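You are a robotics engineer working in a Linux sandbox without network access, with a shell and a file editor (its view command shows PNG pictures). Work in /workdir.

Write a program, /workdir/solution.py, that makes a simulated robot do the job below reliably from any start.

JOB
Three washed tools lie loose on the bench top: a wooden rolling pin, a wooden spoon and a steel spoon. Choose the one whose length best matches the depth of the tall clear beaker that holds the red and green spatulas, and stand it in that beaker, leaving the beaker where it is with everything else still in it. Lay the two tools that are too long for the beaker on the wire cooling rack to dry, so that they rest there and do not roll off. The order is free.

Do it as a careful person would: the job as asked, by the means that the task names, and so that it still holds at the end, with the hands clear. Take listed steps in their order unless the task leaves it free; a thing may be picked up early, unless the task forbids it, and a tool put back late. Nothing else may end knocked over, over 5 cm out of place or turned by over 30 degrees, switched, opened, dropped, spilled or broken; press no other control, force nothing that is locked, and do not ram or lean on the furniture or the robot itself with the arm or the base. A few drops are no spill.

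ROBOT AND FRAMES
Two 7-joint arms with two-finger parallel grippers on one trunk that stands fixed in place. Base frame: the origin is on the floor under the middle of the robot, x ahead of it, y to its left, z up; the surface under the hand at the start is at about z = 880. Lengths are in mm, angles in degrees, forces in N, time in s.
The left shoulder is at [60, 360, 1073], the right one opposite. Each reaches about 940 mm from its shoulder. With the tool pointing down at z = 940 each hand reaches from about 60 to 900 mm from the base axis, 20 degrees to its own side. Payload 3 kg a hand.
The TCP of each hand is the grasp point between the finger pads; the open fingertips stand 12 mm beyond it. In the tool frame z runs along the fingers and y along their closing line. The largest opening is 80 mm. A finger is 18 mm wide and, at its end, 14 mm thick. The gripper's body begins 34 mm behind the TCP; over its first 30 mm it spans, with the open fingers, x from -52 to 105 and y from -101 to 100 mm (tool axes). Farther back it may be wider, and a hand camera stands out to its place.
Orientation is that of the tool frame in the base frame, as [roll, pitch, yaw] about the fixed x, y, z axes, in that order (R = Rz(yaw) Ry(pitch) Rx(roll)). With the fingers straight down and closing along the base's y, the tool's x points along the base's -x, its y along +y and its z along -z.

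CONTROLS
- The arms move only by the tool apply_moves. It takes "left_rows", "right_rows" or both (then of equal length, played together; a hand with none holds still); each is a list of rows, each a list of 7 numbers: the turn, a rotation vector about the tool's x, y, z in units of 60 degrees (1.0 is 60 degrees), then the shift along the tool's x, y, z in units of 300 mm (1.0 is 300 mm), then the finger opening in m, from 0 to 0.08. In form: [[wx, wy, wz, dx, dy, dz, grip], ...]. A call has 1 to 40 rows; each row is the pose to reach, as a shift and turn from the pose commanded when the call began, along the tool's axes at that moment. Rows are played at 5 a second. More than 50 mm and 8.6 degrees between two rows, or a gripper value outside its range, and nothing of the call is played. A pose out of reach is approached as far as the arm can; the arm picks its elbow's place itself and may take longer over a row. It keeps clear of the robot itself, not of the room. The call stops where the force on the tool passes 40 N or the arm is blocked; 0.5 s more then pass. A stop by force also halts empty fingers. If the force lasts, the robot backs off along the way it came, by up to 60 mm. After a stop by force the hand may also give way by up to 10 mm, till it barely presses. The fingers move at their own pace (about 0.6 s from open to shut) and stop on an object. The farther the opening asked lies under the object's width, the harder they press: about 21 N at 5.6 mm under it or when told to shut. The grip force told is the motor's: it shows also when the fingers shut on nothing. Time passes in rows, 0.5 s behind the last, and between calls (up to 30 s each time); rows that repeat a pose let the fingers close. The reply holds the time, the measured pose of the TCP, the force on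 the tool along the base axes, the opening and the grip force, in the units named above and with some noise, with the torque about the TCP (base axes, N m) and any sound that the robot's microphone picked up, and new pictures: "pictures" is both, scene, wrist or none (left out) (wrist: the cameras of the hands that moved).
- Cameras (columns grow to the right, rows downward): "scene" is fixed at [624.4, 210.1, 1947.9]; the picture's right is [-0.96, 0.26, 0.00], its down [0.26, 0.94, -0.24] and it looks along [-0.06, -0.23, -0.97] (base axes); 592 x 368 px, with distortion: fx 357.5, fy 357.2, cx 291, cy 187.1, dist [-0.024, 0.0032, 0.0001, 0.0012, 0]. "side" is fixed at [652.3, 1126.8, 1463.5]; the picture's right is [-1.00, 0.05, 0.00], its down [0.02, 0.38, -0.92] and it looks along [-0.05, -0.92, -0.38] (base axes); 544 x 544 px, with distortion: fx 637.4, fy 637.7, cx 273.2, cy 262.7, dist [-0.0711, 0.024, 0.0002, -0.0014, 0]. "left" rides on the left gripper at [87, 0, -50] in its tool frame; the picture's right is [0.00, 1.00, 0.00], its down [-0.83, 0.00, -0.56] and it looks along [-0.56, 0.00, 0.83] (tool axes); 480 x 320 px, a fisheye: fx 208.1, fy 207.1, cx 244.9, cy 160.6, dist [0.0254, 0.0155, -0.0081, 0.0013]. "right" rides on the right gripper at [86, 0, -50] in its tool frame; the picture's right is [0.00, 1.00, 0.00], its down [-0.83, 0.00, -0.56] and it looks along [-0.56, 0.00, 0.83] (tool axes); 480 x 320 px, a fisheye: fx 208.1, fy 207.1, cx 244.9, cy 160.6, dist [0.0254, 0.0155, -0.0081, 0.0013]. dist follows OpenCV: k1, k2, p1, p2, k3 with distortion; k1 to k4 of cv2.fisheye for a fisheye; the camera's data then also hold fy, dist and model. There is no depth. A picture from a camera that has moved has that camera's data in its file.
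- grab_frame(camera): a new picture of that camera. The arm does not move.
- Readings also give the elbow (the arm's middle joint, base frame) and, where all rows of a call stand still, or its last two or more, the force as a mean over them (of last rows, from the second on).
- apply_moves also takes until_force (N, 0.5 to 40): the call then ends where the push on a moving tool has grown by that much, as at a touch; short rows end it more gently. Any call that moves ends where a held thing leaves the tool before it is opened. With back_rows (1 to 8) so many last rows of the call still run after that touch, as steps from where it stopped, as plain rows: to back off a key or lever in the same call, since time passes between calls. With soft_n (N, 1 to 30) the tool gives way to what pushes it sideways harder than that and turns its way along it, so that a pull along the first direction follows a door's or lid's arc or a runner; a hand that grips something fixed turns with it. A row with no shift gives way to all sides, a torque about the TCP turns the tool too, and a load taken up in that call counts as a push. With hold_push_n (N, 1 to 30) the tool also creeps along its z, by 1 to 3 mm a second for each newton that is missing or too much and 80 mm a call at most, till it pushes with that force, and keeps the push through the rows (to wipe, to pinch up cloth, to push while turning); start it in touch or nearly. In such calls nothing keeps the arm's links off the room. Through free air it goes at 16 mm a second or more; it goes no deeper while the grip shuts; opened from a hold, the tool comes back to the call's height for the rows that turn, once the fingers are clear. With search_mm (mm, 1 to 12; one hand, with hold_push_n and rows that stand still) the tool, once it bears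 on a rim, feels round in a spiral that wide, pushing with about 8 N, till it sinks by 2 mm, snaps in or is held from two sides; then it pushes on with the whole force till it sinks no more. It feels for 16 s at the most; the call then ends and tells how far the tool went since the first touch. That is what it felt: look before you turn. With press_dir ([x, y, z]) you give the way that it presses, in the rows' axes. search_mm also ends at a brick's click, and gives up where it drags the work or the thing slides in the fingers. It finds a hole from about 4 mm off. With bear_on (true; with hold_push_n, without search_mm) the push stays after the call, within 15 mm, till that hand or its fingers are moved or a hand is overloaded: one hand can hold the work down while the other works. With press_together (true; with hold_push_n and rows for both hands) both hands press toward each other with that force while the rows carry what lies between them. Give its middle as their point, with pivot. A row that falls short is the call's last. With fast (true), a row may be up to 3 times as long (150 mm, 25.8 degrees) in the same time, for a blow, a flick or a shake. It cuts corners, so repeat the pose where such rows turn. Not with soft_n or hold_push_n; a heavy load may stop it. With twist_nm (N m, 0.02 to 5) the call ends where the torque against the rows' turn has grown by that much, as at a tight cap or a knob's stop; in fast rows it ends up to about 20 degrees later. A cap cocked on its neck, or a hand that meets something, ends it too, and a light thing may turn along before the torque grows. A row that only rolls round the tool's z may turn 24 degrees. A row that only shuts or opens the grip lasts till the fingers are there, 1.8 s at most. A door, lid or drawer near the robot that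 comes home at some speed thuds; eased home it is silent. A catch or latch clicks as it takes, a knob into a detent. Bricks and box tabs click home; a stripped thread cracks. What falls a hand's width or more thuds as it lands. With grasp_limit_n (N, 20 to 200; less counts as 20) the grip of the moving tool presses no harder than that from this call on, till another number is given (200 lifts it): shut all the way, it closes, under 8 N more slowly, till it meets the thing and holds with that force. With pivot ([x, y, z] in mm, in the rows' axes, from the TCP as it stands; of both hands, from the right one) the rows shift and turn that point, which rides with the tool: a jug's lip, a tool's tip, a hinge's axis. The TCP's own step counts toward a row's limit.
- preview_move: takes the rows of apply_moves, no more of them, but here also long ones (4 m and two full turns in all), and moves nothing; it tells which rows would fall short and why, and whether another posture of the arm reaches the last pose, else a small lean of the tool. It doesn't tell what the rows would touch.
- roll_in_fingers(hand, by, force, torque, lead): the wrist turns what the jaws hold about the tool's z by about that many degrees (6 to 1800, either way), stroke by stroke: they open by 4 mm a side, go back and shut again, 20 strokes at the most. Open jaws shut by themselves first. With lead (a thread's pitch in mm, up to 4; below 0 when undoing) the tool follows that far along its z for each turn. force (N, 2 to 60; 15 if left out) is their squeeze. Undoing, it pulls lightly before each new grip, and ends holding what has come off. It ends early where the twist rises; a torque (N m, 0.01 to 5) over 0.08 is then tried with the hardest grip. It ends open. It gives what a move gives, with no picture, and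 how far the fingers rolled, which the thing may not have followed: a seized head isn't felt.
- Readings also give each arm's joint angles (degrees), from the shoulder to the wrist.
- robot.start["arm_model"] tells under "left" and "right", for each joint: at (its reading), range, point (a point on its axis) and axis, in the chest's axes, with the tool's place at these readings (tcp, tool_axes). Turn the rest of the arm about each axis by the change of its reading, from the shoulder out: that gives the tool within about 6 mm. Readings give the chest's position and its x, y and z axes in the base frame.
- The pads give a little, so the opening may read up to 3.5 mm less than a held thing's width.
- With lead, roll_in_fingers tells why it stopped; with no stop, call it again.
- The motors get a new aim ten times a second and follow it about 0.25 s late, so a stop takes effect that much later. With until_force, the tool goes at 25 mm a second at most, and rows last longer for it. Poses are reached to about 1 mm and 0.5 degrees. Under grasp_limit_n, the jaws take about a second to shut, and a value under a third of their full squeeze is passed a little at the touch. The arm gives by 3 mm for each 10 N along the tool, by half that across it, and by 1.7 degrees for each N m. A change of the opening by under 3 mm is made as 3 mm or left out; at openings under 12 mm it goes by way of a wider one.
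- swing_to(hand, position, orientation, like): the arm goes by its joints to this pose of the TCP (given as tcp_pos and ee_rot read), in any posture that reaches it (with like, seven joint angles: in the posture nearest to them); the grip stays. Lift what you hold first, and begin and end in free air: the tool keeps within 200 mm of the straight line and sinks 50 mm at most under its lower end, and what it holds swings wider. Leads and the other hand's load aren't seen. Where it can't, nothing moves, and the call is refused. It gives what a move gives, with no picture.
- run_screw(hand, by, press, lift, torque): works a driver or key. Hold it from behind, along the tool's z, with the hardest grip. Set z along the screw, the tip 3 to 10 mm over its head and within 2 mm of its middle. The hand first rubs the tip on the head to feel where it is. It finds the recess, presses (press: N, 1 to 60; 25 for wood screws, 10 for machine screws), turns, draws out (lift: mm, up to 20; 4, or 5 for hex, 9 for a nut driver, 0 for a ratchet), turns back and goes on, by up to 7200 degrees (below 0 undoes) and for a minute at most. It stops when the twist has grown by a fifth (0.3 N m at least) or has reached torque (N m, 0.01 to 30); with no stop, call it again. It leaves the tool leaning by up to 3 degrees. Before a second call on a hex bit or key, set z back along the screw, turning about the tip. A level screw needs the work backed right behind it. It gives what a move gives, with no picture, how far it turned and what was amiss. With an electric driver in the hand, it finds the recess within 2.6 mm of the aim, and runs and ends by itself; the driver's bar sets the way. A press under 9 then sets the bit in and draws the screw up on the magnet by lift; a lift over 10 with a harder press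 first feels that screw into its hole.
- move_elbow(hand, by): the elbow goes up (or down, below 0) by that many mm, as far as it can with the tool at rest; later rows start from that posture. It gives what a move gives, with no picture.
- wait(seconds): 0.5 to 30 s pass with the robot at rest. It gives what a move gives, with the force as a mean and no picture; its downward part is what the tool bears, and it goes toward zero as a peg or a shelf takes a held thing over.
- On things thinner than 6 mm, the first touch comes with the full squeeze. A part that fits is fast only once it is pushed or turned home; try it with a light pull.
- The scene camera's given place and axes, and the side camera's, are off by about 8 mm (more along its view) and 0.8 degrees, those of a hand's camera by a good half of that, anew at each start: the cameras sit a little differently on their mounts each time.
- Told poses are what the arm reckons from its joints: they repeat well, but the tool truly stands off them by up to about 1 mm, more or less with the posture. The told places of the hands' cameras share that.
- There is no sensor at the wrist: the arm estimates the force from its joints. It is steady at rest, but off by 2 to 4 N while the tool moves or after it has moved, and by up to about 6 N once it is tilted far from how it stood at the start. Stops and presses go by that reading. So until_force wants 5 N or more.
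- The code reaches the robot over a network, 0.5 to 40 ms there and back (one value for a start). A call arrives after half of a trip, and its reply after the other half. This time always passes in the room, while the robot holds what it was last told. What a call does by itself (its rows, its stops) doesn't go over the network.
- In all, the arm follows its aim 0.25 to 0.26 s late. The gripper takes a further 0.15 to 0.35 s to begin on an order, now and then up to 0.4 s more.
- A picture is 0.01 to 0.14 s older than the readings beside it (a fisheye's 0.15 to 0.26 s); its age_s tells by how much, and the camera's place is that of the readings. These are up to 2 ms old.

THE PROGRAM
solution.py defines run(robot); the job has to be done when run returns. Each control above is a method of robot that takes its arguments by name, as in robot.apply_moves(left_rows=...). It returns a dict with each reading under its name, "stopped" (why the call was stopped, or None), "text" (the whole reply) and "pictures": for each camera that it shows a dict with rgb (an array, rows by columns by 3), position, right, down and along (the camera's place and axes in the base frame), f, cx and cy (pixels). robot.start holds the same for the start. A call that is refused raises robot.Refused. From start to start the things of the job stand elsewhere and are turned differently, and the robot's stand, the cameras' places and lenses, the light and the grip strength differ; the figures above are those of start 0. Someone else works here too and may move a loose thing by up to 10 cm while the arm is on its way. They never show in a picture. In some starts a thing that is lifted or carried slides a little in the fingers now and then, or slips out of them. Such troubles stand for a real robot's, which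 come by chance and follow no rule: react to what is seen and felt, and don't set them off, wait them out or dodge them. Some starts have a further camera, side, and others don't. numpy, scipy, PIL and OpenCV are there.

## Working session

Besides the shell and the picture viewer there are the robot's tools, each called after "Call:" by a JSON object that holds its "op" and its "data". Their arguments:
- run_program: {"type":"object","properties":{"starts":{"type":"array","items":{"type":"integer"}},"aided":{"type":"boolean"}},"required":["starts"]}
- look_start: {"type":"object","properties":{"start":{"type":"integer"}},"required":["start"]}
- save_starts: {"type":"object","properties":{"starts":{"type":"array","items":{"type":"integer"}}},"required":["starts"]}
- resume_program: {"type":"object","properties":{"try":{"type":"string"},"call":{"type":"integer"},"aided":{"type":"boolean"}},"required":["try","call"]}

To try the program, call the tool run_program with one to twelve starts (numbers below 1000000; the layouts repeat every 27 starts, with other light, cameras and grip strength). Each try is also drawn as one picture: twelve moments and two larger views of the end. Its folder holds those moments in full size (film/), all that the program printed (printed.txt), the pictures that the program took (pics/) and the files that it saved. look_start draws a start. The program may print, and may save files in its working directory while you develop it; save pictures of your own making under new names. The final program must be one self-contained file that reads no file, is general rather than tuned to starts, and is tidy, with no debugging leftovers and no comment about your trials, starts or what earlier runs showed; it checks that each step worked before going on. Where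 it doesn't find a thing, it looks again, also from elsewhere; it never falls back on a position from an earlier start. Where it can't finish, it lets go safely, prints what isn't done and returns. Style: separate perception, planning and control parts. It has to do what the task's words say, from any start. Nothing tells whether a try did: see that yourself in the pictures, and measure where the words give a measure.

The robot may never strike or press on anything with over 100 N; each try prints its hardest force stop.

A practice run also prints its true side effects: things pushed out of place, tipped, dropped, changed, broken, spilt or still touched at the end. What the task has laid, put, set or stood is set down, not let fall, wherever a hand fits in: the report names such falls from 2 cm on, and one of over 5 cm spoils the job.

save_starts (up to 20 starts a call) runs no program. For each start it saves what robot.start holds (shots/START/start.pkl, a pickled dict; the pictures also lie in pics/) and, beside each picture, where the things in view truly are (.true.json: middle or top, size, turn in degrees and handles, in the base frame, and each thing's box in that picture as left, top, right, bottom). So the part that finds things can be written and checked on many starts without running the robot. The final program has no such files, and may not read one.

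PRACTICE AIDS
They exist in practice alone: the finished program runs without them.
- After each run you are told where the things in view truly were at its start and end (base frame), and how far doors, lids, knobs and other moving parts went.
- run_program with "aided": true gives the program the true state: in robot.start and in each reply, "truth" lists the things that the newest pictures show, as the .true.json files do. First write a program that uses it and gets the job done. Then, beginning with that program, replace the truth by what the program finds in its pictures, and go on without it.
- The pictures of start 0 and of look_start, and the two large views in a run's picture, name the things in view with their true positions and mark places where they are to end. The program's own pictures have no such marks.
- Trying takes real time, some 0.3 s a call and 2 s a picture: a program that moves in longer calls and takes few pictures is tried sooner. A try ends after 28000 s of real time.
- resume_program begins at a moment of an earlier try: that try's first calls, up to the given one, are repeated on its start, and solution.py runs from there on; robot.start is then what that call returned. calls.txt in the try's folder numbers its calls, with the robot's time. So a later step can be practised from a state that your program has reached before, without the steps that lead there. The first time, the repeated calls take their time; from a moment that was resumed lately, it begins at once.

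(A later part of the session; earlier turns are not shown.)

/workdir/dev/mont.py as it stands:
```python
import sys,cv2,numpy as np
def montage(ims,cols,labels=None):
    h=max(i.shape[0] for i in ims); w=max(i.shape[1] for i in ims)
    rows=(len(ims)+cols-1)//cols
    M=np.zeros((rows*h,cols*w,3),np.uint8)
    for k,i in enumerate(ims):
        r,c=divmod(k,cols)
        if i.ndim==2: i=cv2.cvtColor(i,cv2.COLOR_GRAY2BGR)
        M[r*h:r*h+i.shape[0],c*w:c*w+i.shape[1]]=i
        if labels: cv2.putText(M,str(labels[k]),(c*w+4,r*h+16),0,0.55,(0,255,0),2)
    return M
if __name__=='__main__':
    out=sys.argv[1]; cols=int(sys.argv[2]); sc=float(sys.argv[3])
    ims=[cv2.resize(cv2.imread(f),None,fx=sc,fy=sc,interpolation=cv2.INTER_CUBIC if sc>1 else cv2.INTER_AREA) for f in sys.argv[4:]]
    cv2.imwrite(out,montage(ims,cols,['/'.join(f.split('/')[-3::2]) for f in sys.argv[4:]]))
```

View /tmp/a.png

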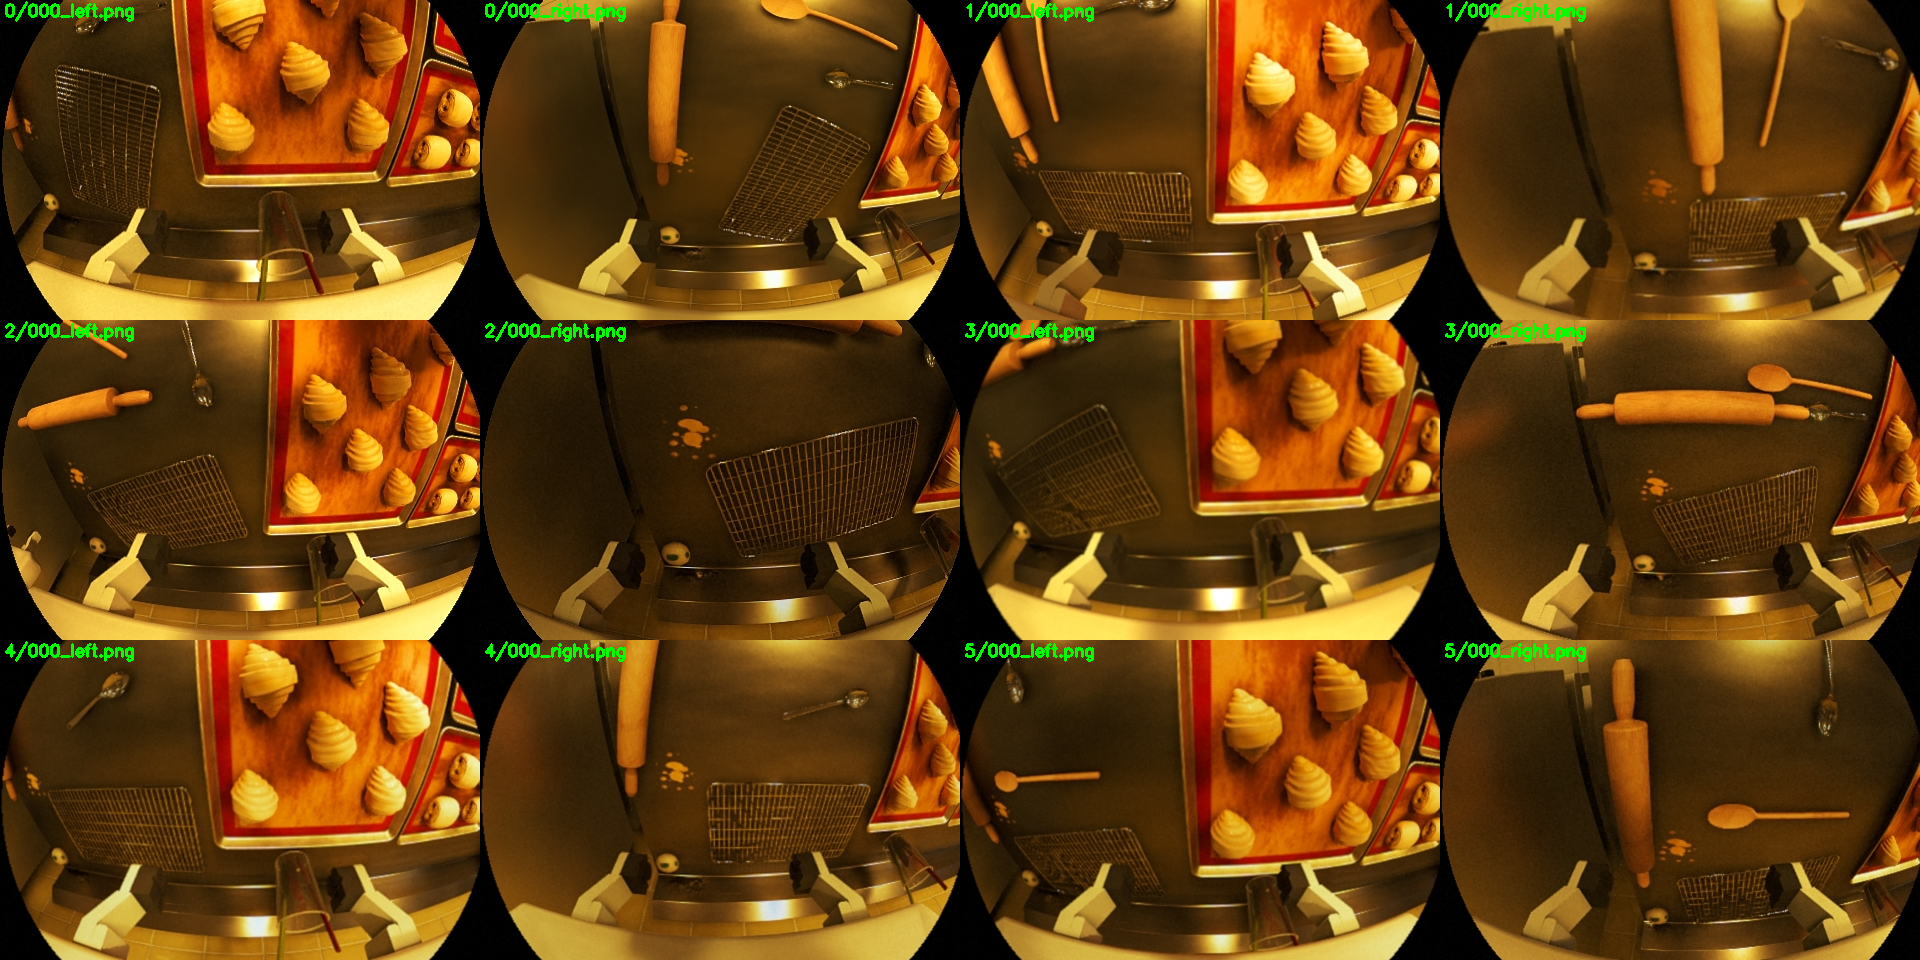

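View /tmp/b.png

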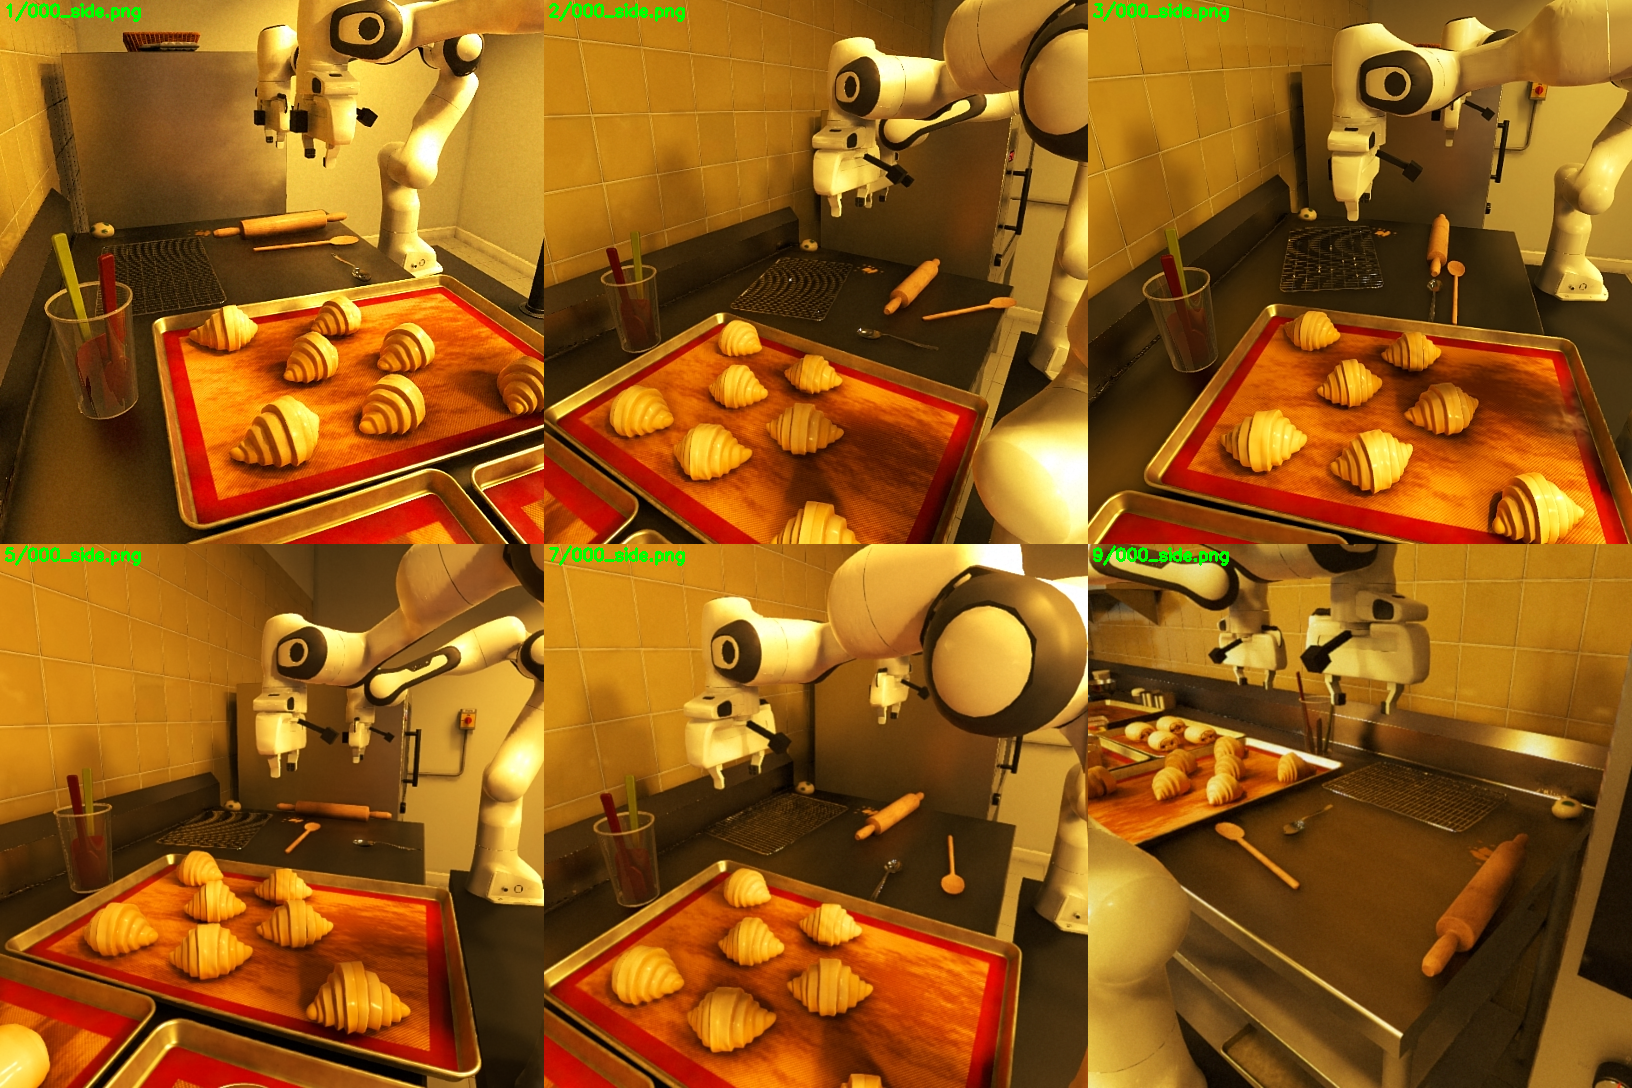

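```bash
cd /workdir; cat > dev/base.py <<'E'
import numpy as np, cv2, pickle
from scipy.spatial.transform import Rotation as Rot
def unit(v): v=np.asarray(v,float); return v/np.linalg.norm(v)
def frame(az,tilt):
    """camera side toward az+180, fingers tilted toward az by tilt"""
    R0=np.diag([-1.,1,-1])
    return (Rot.from_euler('z',az,degrees=True)*Rot.from_euler('y',-tilt,degrees=True)).as_matrix()@R0
class Arm:
    def __init__(s,robot,side,st): s.r=robot; s.side=side; s.st=st; s.grip=80
    def pose(s):
        d=s.st[0]
        return np.array(d[s.side+'_tcp_pos']),Rot.from_euler('xyz',d[s.side+'_ee_rot'],degrees=True).as_matrix()
    def rows(s,p,R,step=45,deg=8):
        p0,R0=s.pose(); d=R0.T@(np.array(p)-p0); w=Rot.from_matrix(R0.T@R).as_rotvec(degrees=True)
        n=max(1,int(np.ceil(max(np.linalg.norm(d)/step,np.linalg.norm(w)/deg))))
        return [[*(w*k/n/60),*(d*k/n/300),s.grip/1000] for k in range(1,n+1)]
    def go(s,p,R=None,step=45,deg=8,hold=1,**kw):
        if R is None: R=s.pose()[1]
        rows=s.rows(p,R,step,deg); rows+= [rows[-1]]*hold
        rows=[[float(x) for x in r] for r in rows]
        r=s.r.apply_moves(**{s.side+'_rows':rows[:40]},**kw); s.st[0]=r
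        q,Q=s.pose()
        print(s.side,'go',np.round(p),'err',np.round(q-p,1),round(np.degrees(Rot.from_matrix(Q.T@R).magnitude()),1),r['stopped'],r[s.side+'_joint angles'],r[s.side+'_ft_force'],r[s.side+'_width'])
        return r
    def look(s,name):
        r=s.r.grab_frame(camera=s.side)
        pickle.dump({'pic':r['pictures'][s.side],'pose':s.pose(),'truth':r.get('truth')},open(name+'.pkl','wb'))
        return r
E
cat > dev/ex1.py <<'E'
def run(robot):
    st=[robot.start]; L=Arm(robot,'left',st); R=Arm(robot,'right',st)
    print(robot.start.keys())
    pv=robot.preview_move(left_rows=[[0,0,0,-2,0,0,0.08]]); print({k:v for k,v in pv.items()})
    pv=robot.preview_move(left_rows=[[0,0,0,-.2,0,0,0.08],[0,0,1,-.2,0,0,0.08]]); print({k:v for k,v in pv.items()})
    r=R.go([700,-200,1100],frame(0,0)); print(r['text']); print(r.keys()); r=R.look('rack1'); print(r['text']); print(r.keys())
    R.go([720,-180,980],frame(0,0)); R.look('rack2')
    R.go([600,-200,960],frame(10,45)); R.look('rack3')
    R.go([600,-220,935],frame(-20,30)); R.look('rack4')
    R.go([500,-350,1150],frame(0,0))
    L.go([740,230,1120],frame(10,45)); L.look('b1')
    L.go([790,200,1100],frame(32,55)); L.look('b2')
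    L.go([800,210,1230],frame(20,30)); L.look('b3')
    L.go([860,250,1200],frame(0,30)); L.look('b4')
    L.go([760,340,1100],frame(-35,55)); L.look('b5')
    L.go([500,100,1100],frame(0,0))
    L.go([470,-30,1000],frame(0,-20)); L.look('s1')
    L.go([470,-30,940],frame(0,-20)); L.look('s2')
    L.go([520,-30,1000],frame(0,0))
    L.go([520,-30,1000],frame(-90,0))
    L.go([450,0,950],frame(-90,0)); L.look('s3')
    L.go([450,50,1050],frame(-90,0))
    L.go([450,50,1050],frame(0,0))
    L.go([450,50,1150],frame(-90,45))
    R.go([450,-200,1130],frame(0,0)); L.look('h1')
    R.go([450,-150,1130],frame(0,0)); L.look('h2')
    robot.grab_frame(camera='side')
E
cat dev/base.py dev/ex1.py > solution.py
```

```text
(no output)
```

Call:
{"op": "run_program", "data": {"starts": [0], "aided": true}}

```text
start 0: the program ran to its end; ended at 40 s after 38 calls; force stops 0; side effects: none; picture: runs/003_start0/film.png
truly, at the start (base frame, mm): spoon middle [450.0, -45.0, 889.0], turned -90.0 degrees; beaker top [890.0, 253.0, 884.0], turned -90.0 degrees; rolling pin middle [492.0, -436.0, 908.0], turned -9.0 degrees; rack top [739.0, -159.0, 898.0], turned -20.0 degrees; wooden spoon middle [343.0, -118.0, 888.0], turned -98.0 degrees; raw croissant middle [686.0, 148.0, 908.0]; raw croissant middle [573.0, 271.0, 908.0]; raw croissant middle [476.0, 164.0, 907.0]; large baking tray middle [486.0, 289.0, 893.0], turned 1.0 degrees; stiff baking liner middle [486.0, 289.0, 882.0], turned 1.0 degrees; spatula middle [866.0, 285.0, 1008.0], turned -60.0 degrees; raw croissant middle [410.0, 295.0, 909.0]; raw croissant middle [664.0, 414.0, 911.0]; spatula middle [911.0, 220.0, 1008.0], turned 122.0 degrees; raw croissant middle [503.0, 410.0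, 907.0]; tool beaker middle [890.0, 253.0, 966.0], turned -90.0 degrees
truly, at the end (base frame, mm): spoon middle [450.0, -45.0, 889.0], turned -90.0 degrees; beaker top [890.0, 253.0, 884.0], turned -90.0 degrees; rolling pin middle [492.0, -436.0, 908.0], turned -9.0 degrees; rack top [739.0, -159.0, 898.0], turned -20.0 degrees; wooden spoon middle [343.0, -118.0, 888.0], turned -98.0 degrees; raw croissant middle [476.0, 164.0, 907.0]; raw croissant middle [410.0, 295.0, 909.0]; raw croissant middle [573.0, 271.0, 908.0]; raw croissant middle [686.0, 148.0, 908.0]; large baking tray middle [486.0, 289.0, 893.0], turned 1.0 degrees; stiff baking liner middle [486.0, 289.0, 882.0], turned 1.0 degrees; cooling rack middle [739.0, -159.0, 889.0], turned -20.0 degrees; raw croissant middle [503.0, 410.0, 907.0]
taken', 'truth', 'pictures'])
right go [ 720 -180  980] err [ 0.6  0.  -0.8] 0.0 None [6.8, 29.1, 10.1, 91.8, -5.7, 59.7, 18.5] [0.0, -2.0, 0.7] 80.0
right go [ 600 -200  960] err [-0.6  0.5  0.3] 0.3 None [80.0, 26.9, -73.7, 143.5, -45.4, -27.3, 59.8] [1.8, 0.1, 0.2] 80.0
right go [ 600 -220  935] err [0.6 0.  0.1] 0.3 None [72.5, 14.6, -58.5, 139.2, -32.2, 9.9, 68.0] [0.8, -0.6, 0.8] 80.0
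right go [ 500 -350 1150] err [ 0.2 -0.8  0.6] 0.2 None [64.8, -38.0, -51.0, 127.8, -29.1, 79.7, 26.0] [1.1, -0.4, 0.4] 80.0
left go [ 740  230 1120] err [-0.5  0.5  0.3] 0.2 None [12.6, 8.9, -2.6, 113.9, -44.9, 19.6, 58.0] [0.4, -4.2, -1.0] 80.0
left go [ 790  200 1100] err [ 0.3 -0.6  0.4] 0.3 None [24.2, 21.9, -7.8, 97.0, -65.4, 40.2, 95.0] [0.8, -3.9, -3.0] 80.0
left go [ 800  210 1230] err [ 0.2 -0.2 -0.4] 0.4 None [11.3, 23.1, 4.8, 72.4, -21.7, 61.2, 41.7] [1.5, -2.9, -0.9] 80.0
left go [ 860  250 1200] err [ 0.1  0.6 -0.9] 0.4 None [1.8, 32.4, 10.1, 64.4, -12.0, 54.1, 13.7] [1.6, -0.5, -1.7] 80.0
left go [ 760  340 1100] err [0.7 0.4 0.7] 0.4 None [-55.3, 22.1, 61.5, 113.2, 50.4, 15.5, -83.5] [1.6, -3.1, -2.7] 80.0
left go [ 500  100 1100] err [ 0.1 -0.7 -0.6] 0.4 None [-44.7, -22.8, 68.4, 121.8, 22.5, 68.6, 13.7] [0.0, -0.4, -1.2] 80.0
left go [ 470  -30 1000] err [-0.4 -1.3  0.6] 0.5 None [-86.3, -30.7, 116.6, 104.2, 37.4, 83.4, 17.4] [-0.5, -0.4, -1.8] 80.0
left go [470 -30 940] err [0.  1.1 0.3] 0.3 None [-88.2, -36.0, 119.6, 107.1, 42.1, 78.4, 14.2] [-0.7, -1.5, -2.4] 80.0
left go [ 520  -30 1000] err [ 0.  -0.4 -0.1] 0.1 None [-78.0, -33.0, 109.9, 109.7, 35.1, 62.8, 17.6] [0.8, -1.3, -2.6] 80.0
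left go [ 520  -30 1000] err [-0.1 -0.6 -0.1] 0.3 None [-88.5, -22.8, 124.1, 110.9, 22.3, 57.8, -64.8] [-1.0, -2.1, -2.6] 80.0
left go [450   0 950] err [ 0.4 -0.4 -0.4] 0.2 None [-78.4, -12.9, 120.6, 129.4, 15.8, 44.9, -58.6] [0.9, -1.3, -1.8] 80.0
left go [ 450   50 1050] err [-0.1  1.4  0.7] 0.4 None [-78.5, 15.0, 119.5, 129.7, -15.1, 58.8, -39.8] [-0.3, -0.2, -0.5] 80.0
left go [ 450   50 1050] err [-0.1 -0.9  0.1] 0.1 None [-90.7, 10.7, 130.9, 129.7, -9.5, 57.7, 45.9] [-0.3, -1.4, -1.3] 80.0
left go [ 450   50 1150] err [-0.2  0.1 -0.2] 0.1 None [-75.1, 58.1, 113.8, 140.4, -27.6, 38.9, -35.2] [1.0, 0.5, -2.7] 80.0
right go [ 450 -200 1130] err [ 0.   0.1 -1.2] 0.3 None [71.5, -33.4, -41.5, 133.8, -22.1, 74.0, 41.6] [1.5, -2.1, 0.9] 80.0
right go [ 450 -150 1130] err [-0.5 -0.2  0.7] 0.1 None [74.3, -27.6, -39.8, 130.9, -18.4, 71.9, 43.8] [-0.1, -0.3, -0.9] 80.0
```

```bash
cd /workdir; ls runs/003_start0 runs/003_start0/pics; head -c 5000 runs/003_start0/printed.txt; head -20 runs/003_start0/calls.txt | cut -c1-200
```

```text
runs/003_start0:
b1.pkl
b2.pkl
b3.pkl
b4.pkl
b5.pkl
calls.txt
film
film.png
h1.pkl
h2.pkl
pics
printed.txt
rack1.pkl
rack2.pkl
rack3.pkl
rack4.pkl
s1.pkl
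s2.pkl
s3.pkl
solution.py

runs/003_start0/pics:
000_left.json
000_left.png
000_right.json
000_right.png
000_scene.json
000_scene.png
000_side.json
000_side.png
004_right.json
004_right.png
006_right.json
006_right.png
009_right.json
009_right.png
011_right.json
011_right.png
015_left.json
015_left.png
017_left.json
017_left.png
019_left.json
019_left.png
021_left.json
021_left.png
024_left.json
024_left.png
027_left.json
027_left.png
030_left.json
030_left.png
035_left.json
035_left.png
041_left.json
041_left.png
043_left.json
043_left.png
044_side.json
044_side.png
dict_keys(['stopped', 'text', 'time_s', 'left_tcp_pos', 'left_ee_rot', 'left_ft_force', 'left_ft_torque', 'left_width', 'left_gripper_force', 'left_joint angles', 'left_elbow', 'right_tcp_pos', 'right_ee_rot', 'right_ft_force', 'right_ft_torque', 'right_width', 'right_gripper_force', 'right_joint angles', 'right_elbow', 'chest position', 'chest axes', 'truth', 'pictures', 'arm_model'])
{'stopped': None, 'text': 'left hand would fall short: row 1 (row 1: the arm is stretched; short by 427.0 mm and 0.0 degrees; no clear posture reaches the last pose from here)', 'left hand would fall short': 'row 1 (row 1: the arm is stretched; short by 427.0 mm and 0.0 degrees; no clear posture reaches the last pose from here)', 'truth': [{'name': 'spoon', 'centre': [450.0, -45.0, 889.0], 'size': [189.0, 39.0, 18.0], 'yaw': -90.0, 'tilt': 0, 'foot_top_z': [880.0, 898.0], 'handles': [[450.0, -19.0, 888.0]]}, {'name': 'beaker', 'top': [890.0, 253.0, 884.0], 'size': [60.0, 60.0], 'yaw': -90.0}, {'name': 'rolling pin', 'centre': [492.0, -436.0, 908.0], 'size': [420.0, 55.0, 55.0], 'yaw': -9.0, 'tilt': 0, 'foot_top_z': [880.0, 935.0], 'handles': [[324.0, -409.0, 908.0], [660.0, -463.0, 908.0]]}, {'name': 'rack', 'top': [739.0, -159.0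, 898.0], 'size': [380.0, 240.0], 'yaw': -20.0}, {'name': 'wooden spoon', 'centre': [343.0, -118.0, 888.0], 'size': [299.0, 48.0, 16.0], 'yaw': -98.0, 'tilt': 0, 'foot_top_z': [880.0, 896.0], 'handles': [[352.0, -59.0, 886.0]]}, {'name': 'raw croissant', 'centre': [686.0, 148.0, 908.0], 'corners': [[751.0, 134.0, 893.0], [676.0, 192.0, 905.0], [631.0, 145.0, 894.0], [684.0, 111.0, 908.0]], 'top_z': 950.0}, {'name': 'raw croissant', 'centre': [573.0, 271.0, 908.0], 'corners': [[621.0, 283.0, 893.0], [556.0, 310.0, 905.0], [523.0, 251.0, 900.0], [573.0, 234.0, 903.0]], 'top_z': 946.0}, {'name': 'raw croissant', 'centre': [476.0, 164.0, 907.0], 'corners': [[531.0, 169.0, 896.0], [466.0, 205.0, 903.0], [426.0, 148.0, 898.0], [504.0, 135.0, 902.0]], 'top_z': 942.0}, {'name': 'large baking tray', 'centre': [486.0, 289.0, 893.0], 'size': [654.0, 451.0, 25.0], 'yaw': 1.0, 'tilt': 0, 'foot_top_z': [880.0, 905.0]}, {'name': 'stiff baking liner', 'centre': [486.0, 289.0, 882.0], 'size': [619.0, 416.0, 1.0], 'yaw': 1.0, 'tilt': 0, 'foot_top_z': [881.0, 882.0]}, {'name': 'spatula', 'centre': [866.0, 285.0, 1008.0], 'size': [250.0, 50.0, 9.0], 'yaw': -60.0, 'tilt': 99, 'foot_top_z': [884.0, 1132.0]}, {'name': 'raw croissant', 'centre': [410.0, 295.0, 909.0], 'corners': [[465.0, 316.0, 897.0], [385.0, 331.0, 906.0], [359.0, 266.0, 888.0], [432.0, 264.0, 905.0]], 'top_z': 946.0}, {'name': 'raw croissant', 'centre': [664.0, 414.0, 911.0], 'corners': [[733.0, 424.0, 898.0], [645.0, 456.0, 908.0], [611.0, 396.0, 893.0], [662.0, 375.0, 909.0]], 'top_z': 953.0}, {'name': 'spatula', 'centre': [911.0, 220.0, 1008.0], 'size': [250.0, 50.0, 9.0], 'yaw': 122.0, 'tilt': 80, 'foot_top_z': [884.0, 1132.0]}, {'name': 'raw croissant', 'centre': [503.0, 410.0, 907.0], 'corners': [[559.0, 432.0, 892.0],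 [486.0, 448.0, 907.0], [453.0, 375.0, 892.0], [511.0, 374.0, 914.0]], 'top_z': 947.0}, {'name': 'tool beaker', 'centre': [890.0, 253.0, 966.0], 'size': [112.0, 109.0, 172.0], 'yaw': -90.0, 'tilt': 0, 'foot_top_z': [880.0, 1052.0]}], 'pictures': {}}
{'stopped': None, 'text': 'every row is in reach', 'every row is in reach': '', 'truth': [{'name': 'spoon', 'centre': [450.0, -45.0, 889.0], 'size': [189.0, 39.0, 18.0], 'yaw': -90.0, 'tilt': 0, 'foot_top_z': [880.0, 898.0], 'handles': [[450.0, -19.0, 888.0]]}, {'name': 'beaker', 'top': [890.0, 253.0, 884.0], 'size': [60.0, 60.0], 'yaw': -90.0}, {'name': 'rolling pin', 'centre': [492.0, -436.0, 908.0], 'size': [420.0, 55.0, 55.0], 'yaw': -9.0, 'tilt': 0, 'foot_top_z': [880.0, 935.0], 'handles': [[324.0, -409.0, 908.0], [660.0, -463.0, 908.0]]}, {'name': 'rack', 'top': [739.0, -159.0, 898.0], 'size': [380.0, 240.0], 'yaw': -20.0}, {'name': 'wooden spoon', 'centre': [343.0, -118.0, 888.0], 'size': [299.0, 48.0, 16.0], 'yaw': -98.0, 'tilt': 0, 'foot_top_z': [880.0, 896.0], 'handles': [[352.0, -59.0, 886.0]]}, {'name': 'raw croissant', 'centre': [686.0, 148.0, 908.0], 'corners': [[751.0, 134.0, 893.0], [676.0, 192.0, 905.0], [631.0, 145.0, 894.0], [684.0, 111.0, 908.0]], 'top_z': 950.0}, {'name': 'raw croissant', 'centre': [573.0, 271.0, 908.0], 'corners': [[621.0, 283.0, 893.0], [556.0, 310.0, 905.0], [523.0, 251.0, 900.0], [573.0, 234.0, 903.0]], 'top_z': 946.0}, {'name': 'raw croissant', 'centre': [476.0, 164.0, 907.0], 'corners': [[531.0, 169.0, 896.0], [466.0, 205.0, 903.0], [426.0, 148.0, 898.0], [504.0, 135.0, 902.0]], 'top_z': 942.0}, {'name': 'large baking tray', 'centre': [486.0, 289.0, 893.0], 'size': [654.0, 451.0, 25.0], 'yaw': 1.0, 'tilt': 0, 'foot_top_z': [880.0, 905.0]}, {'name': 'stiff baking liner', 'centre': [486.0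, 289.0, 882.0], 'size': [619.0, 416.0, 1.0], 'yaw': 1.0, 'tilt': 0, 'foot_top_z': [881.0, 882.0]}, {'name': 'spatula', 'centre': [866.0, 285.0, 1008.0], 'size': [21 0.1 s preview_move
2 0.1 s preview_move
3 2.3 s apply_moves
4 2.3 s grab_frame
5 3.7 s apply_moves
6 3.7 s grab_frame
7 6.3 s apply_moves
8 6.3 s grab_frame
9 8.1 s apply_moves
10 8.1 s grab_frame
11 10.2 s apply_moves
12 12.1 s apply_moves
13 12.1 s grab_frame
14 13.8 s apply_moves
15 13.8 s grab_frame
16 15.3 s apply_moves
17 15.4 s grab_frame
18 16.8 s apply_moves
19 16.8 s grab_frame
20 18.8 s apply_moves
```

View /workdir/runs/003_start0/film.png

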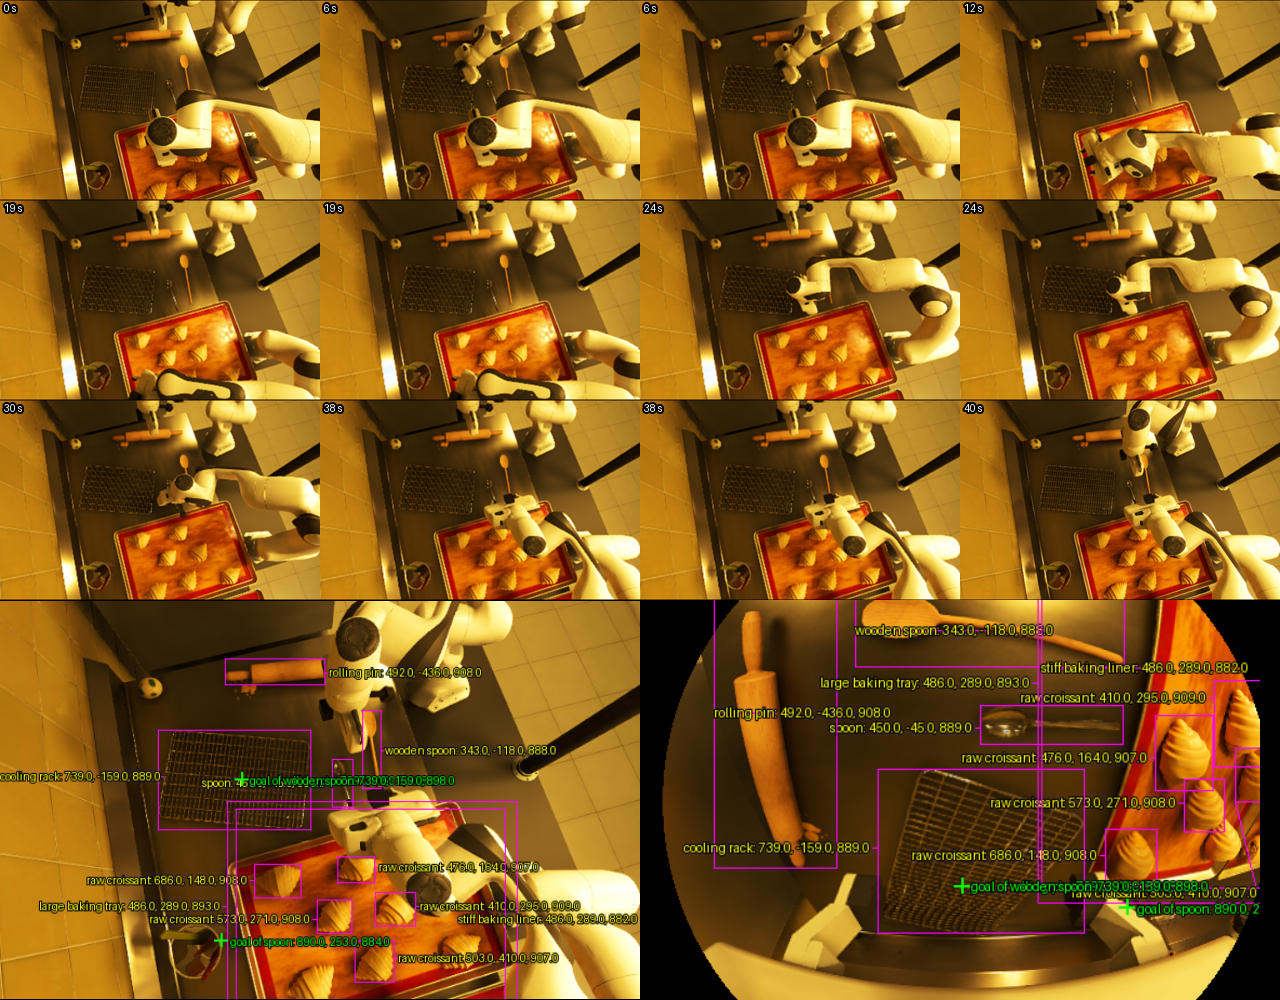

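```bash
cd /workdir; P=runs/003_start0/pics; python3 dev/mont.py /tmp/a.png 2 2 $P/{004,006,009,011}_right.png; python3 dev/mont.py /tmp/b.png 2 2 $P/{015,017,019,021,024,043}_left.png;  python3 dev/mont.py /tmp/c.png 2 2 $P/{027,030,035,041}_left.png; grep -v "truth" runs/003_start0/printed.txt | sed -n 1,45p | cut -c1-200
```

```text
right go [ 700 -200 1100] err [-0.4  0.   0.1] 0.0 None [5.0, 19.2, 10.8, 88.8, -3.7, 72.4, 16.3] [0.9, -0.8, -1.5] 80.0
time_s: 2.3
left_tcp_pos: [594.8, 175.1, 1187.6]
left_ee_rot: [180.0, 0.0, -179.9]
left_ft_force: [1.0, -1.4, -0.9]
left_ft_torque: [0.39, 0.03, -0.13]
left_width: 80.0
left_gripper_force: 0.1
left_joint angles: [14.1, 0.5, 5.0, 100.7, 0.0, 78.8, 19.2]
left_elbow: [141.2, 331.9, 1388.1]
right_tcp_pos: [699.6, -200.0, 1100.1]
right_ee_rot: [-180.0, 0.0, -180.0]
right_ft_force: [0.9, -0.8, -1.5]
right_ft_torque: [0.0, -0.01, -0.15]
right_width: 80.0
right_gripper_force: 0.0
right_joint angles: [5.0, 19.2, 10.8, 88.8, -3.7, 72.4, 16.3]
right_elbow: [238.0, -329.1, 1344.9]
right joints allow a turn about the tool's z of: [100.0, -230.0]
chest position: [0.1, -0.0, 1072.9]
chest axes: [[1.0, 0.0001, 0.0001], [-0.0001, 1.0, 0.0], [-0.0001, 0.0, 1.0]]
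taken
right go [ 720 -180  980] err [ 0.6  0.  -0.8] 0.0 None [6.8, 29.1, 10.1, 91.8, -5.7, 59.7, 18.5] [0.0, -2.0, 0.7] 80.0
right go [ 600 -200  960] err [-0.6  0.5  0.3] 0.3 None [80.0, 26.9, -73.7, 143.5, -45.4, -27.3, 59.8] [1.8, 0.1, 0.2] 80.0
right go [ 600 -220  935] err [0.6 0.  0.1] 0.3 None [72.5, 14.6, -58.5, 139.2, -32.2, 9.9, 68.0] [0.8, -0.6, 0.8] 80.0
right go [ 500 -350 1150] err [ 0.2 -0.8  0.6] 0.2 None [64.8, -38.0, -51.0, 127.8, -29.1, 79.7, 26.0] [1.1, -0.4, 0.4] 80.0
left go [ 740  230 1120] err [-0.5  0.5  0.3] 0.2 None [12.6, 8.9, -2.6, 113.9, -44.9, 19.6, 58.0] [0.4, -4.2, -1.0] 80.0
left go [ 790  200 1100] err [ 0.3 -0.6  0.4] 0.3 None [24.2, 21.9, -7.8, 97.0, -65.4, 40.2, 95.0] [0.8, -3.9, -3.0] 80.0
left go [ 800  210 1230] err [ 0.2 -0.2 -0.4] 0.4 None [11.3, 23.1, 4.8, 72.4, -21.7, 61.2, 41.7] [1.5, -2.9, -0.9] 80.0
left go [ 860  250 1200] err [ 0.1  0.6 -0.9] 0.4 None [1.8, 32.4, 10.1, 64.4, -12.0, 54.1, 13.7] [1.6, -0.5, -1.7] 80.0
left go [ 760  340 1100] err [0.7 0.4 0.7] 0.4 None [-55.3, 22.1, 61.5, 113.2, 50.4, 15.5, -83.5] [1.6, -3.1, -2.7] 80.0
left go [ 500  100 1100] err [ 0.1 -0.7 -0.6] 0.4 None [-44.7, -22.8, 68.4, 121.8, 22.5, 68.6, 13.7] [0.0, -0.4, -1.2] 80.0
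left go [ 470  -30 1000] err [-0.4 -1.3  0.6] 0.5 None [-86.3, -30.7, 116.6, 104.2, 37.4, 83.4, 17.4] [-0.5, -0.4, -1.8] 80.0
left go [470 -30 940] err [0.  1.1 0.3] 0.3 None [-88.2, -36.0, 119.6, 107.1, 42.1, 78.4, 14.2] [-0.7, -1.5, -2.4] 80.0
left go [ 520  -30 1000] err [ 0.  -0.4 -0.1] 0.1 None [-78.0, -33.0, 109.9, 109.7, 35.1, 62.8, 17.6] [0.8, -1.3, -2.6] 80.0
left go [ 520  -30 1000] err [-0.1 -0.6 -0.1] 0.3 None [-88.5, -22.8, 124.1, 110.9, 22.3, 57.8, -64.8] [-1.0, -2.1, -2.6] 80.0
left go [450   0 950] err [ 0.4 -0.4 -0.4] 0.2 None [-78.4, -12.9, 120.6, 129.4, 15.8, 44.9, -58.6] [0.9, -1.3, -1.8] 80.0
left go [ 450   50 1050] err [-0.1  1.4  0.7] 0.4 None [-78.5, 15.0, 119.5, 129.7, -15.1, 58.8, -39.8] [-0.3, -0.2, -0.5] 80.0
left go [ 450   50 1050] err [-0.1 -0.9  0.1] 0.1 None [-90.7, 10.7, 130.9, 129.7, -9.5, 57.7, 45.9] [-0.3, -1.4, -1.3] 80.0
left go [ 450   50 1150] err [-0.2  0.1 -0.2] 0.1 None [-75.1, 58.1, 113.8, 140.4, -27.6, 38.9, -35.2] [1.0, 0.5, -2.7] 80.0
right go [ 450 -200 1130] err [ 0.   0.1 -1.2] 0.3 None [71.5, -33.4, -41.5, 133.8, -22.1, 74.0, 41.6] [1.5, -2.1, 0.9] 80.0
right go [ 450 -150 1130] err [-0.5 -0.2  0.7] 0.1 None [74.3, -27.6, -39.8, 130.9, -18.4, 71.9, 43.8] [-0.1, -0.3, -0.9] 80.0
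```

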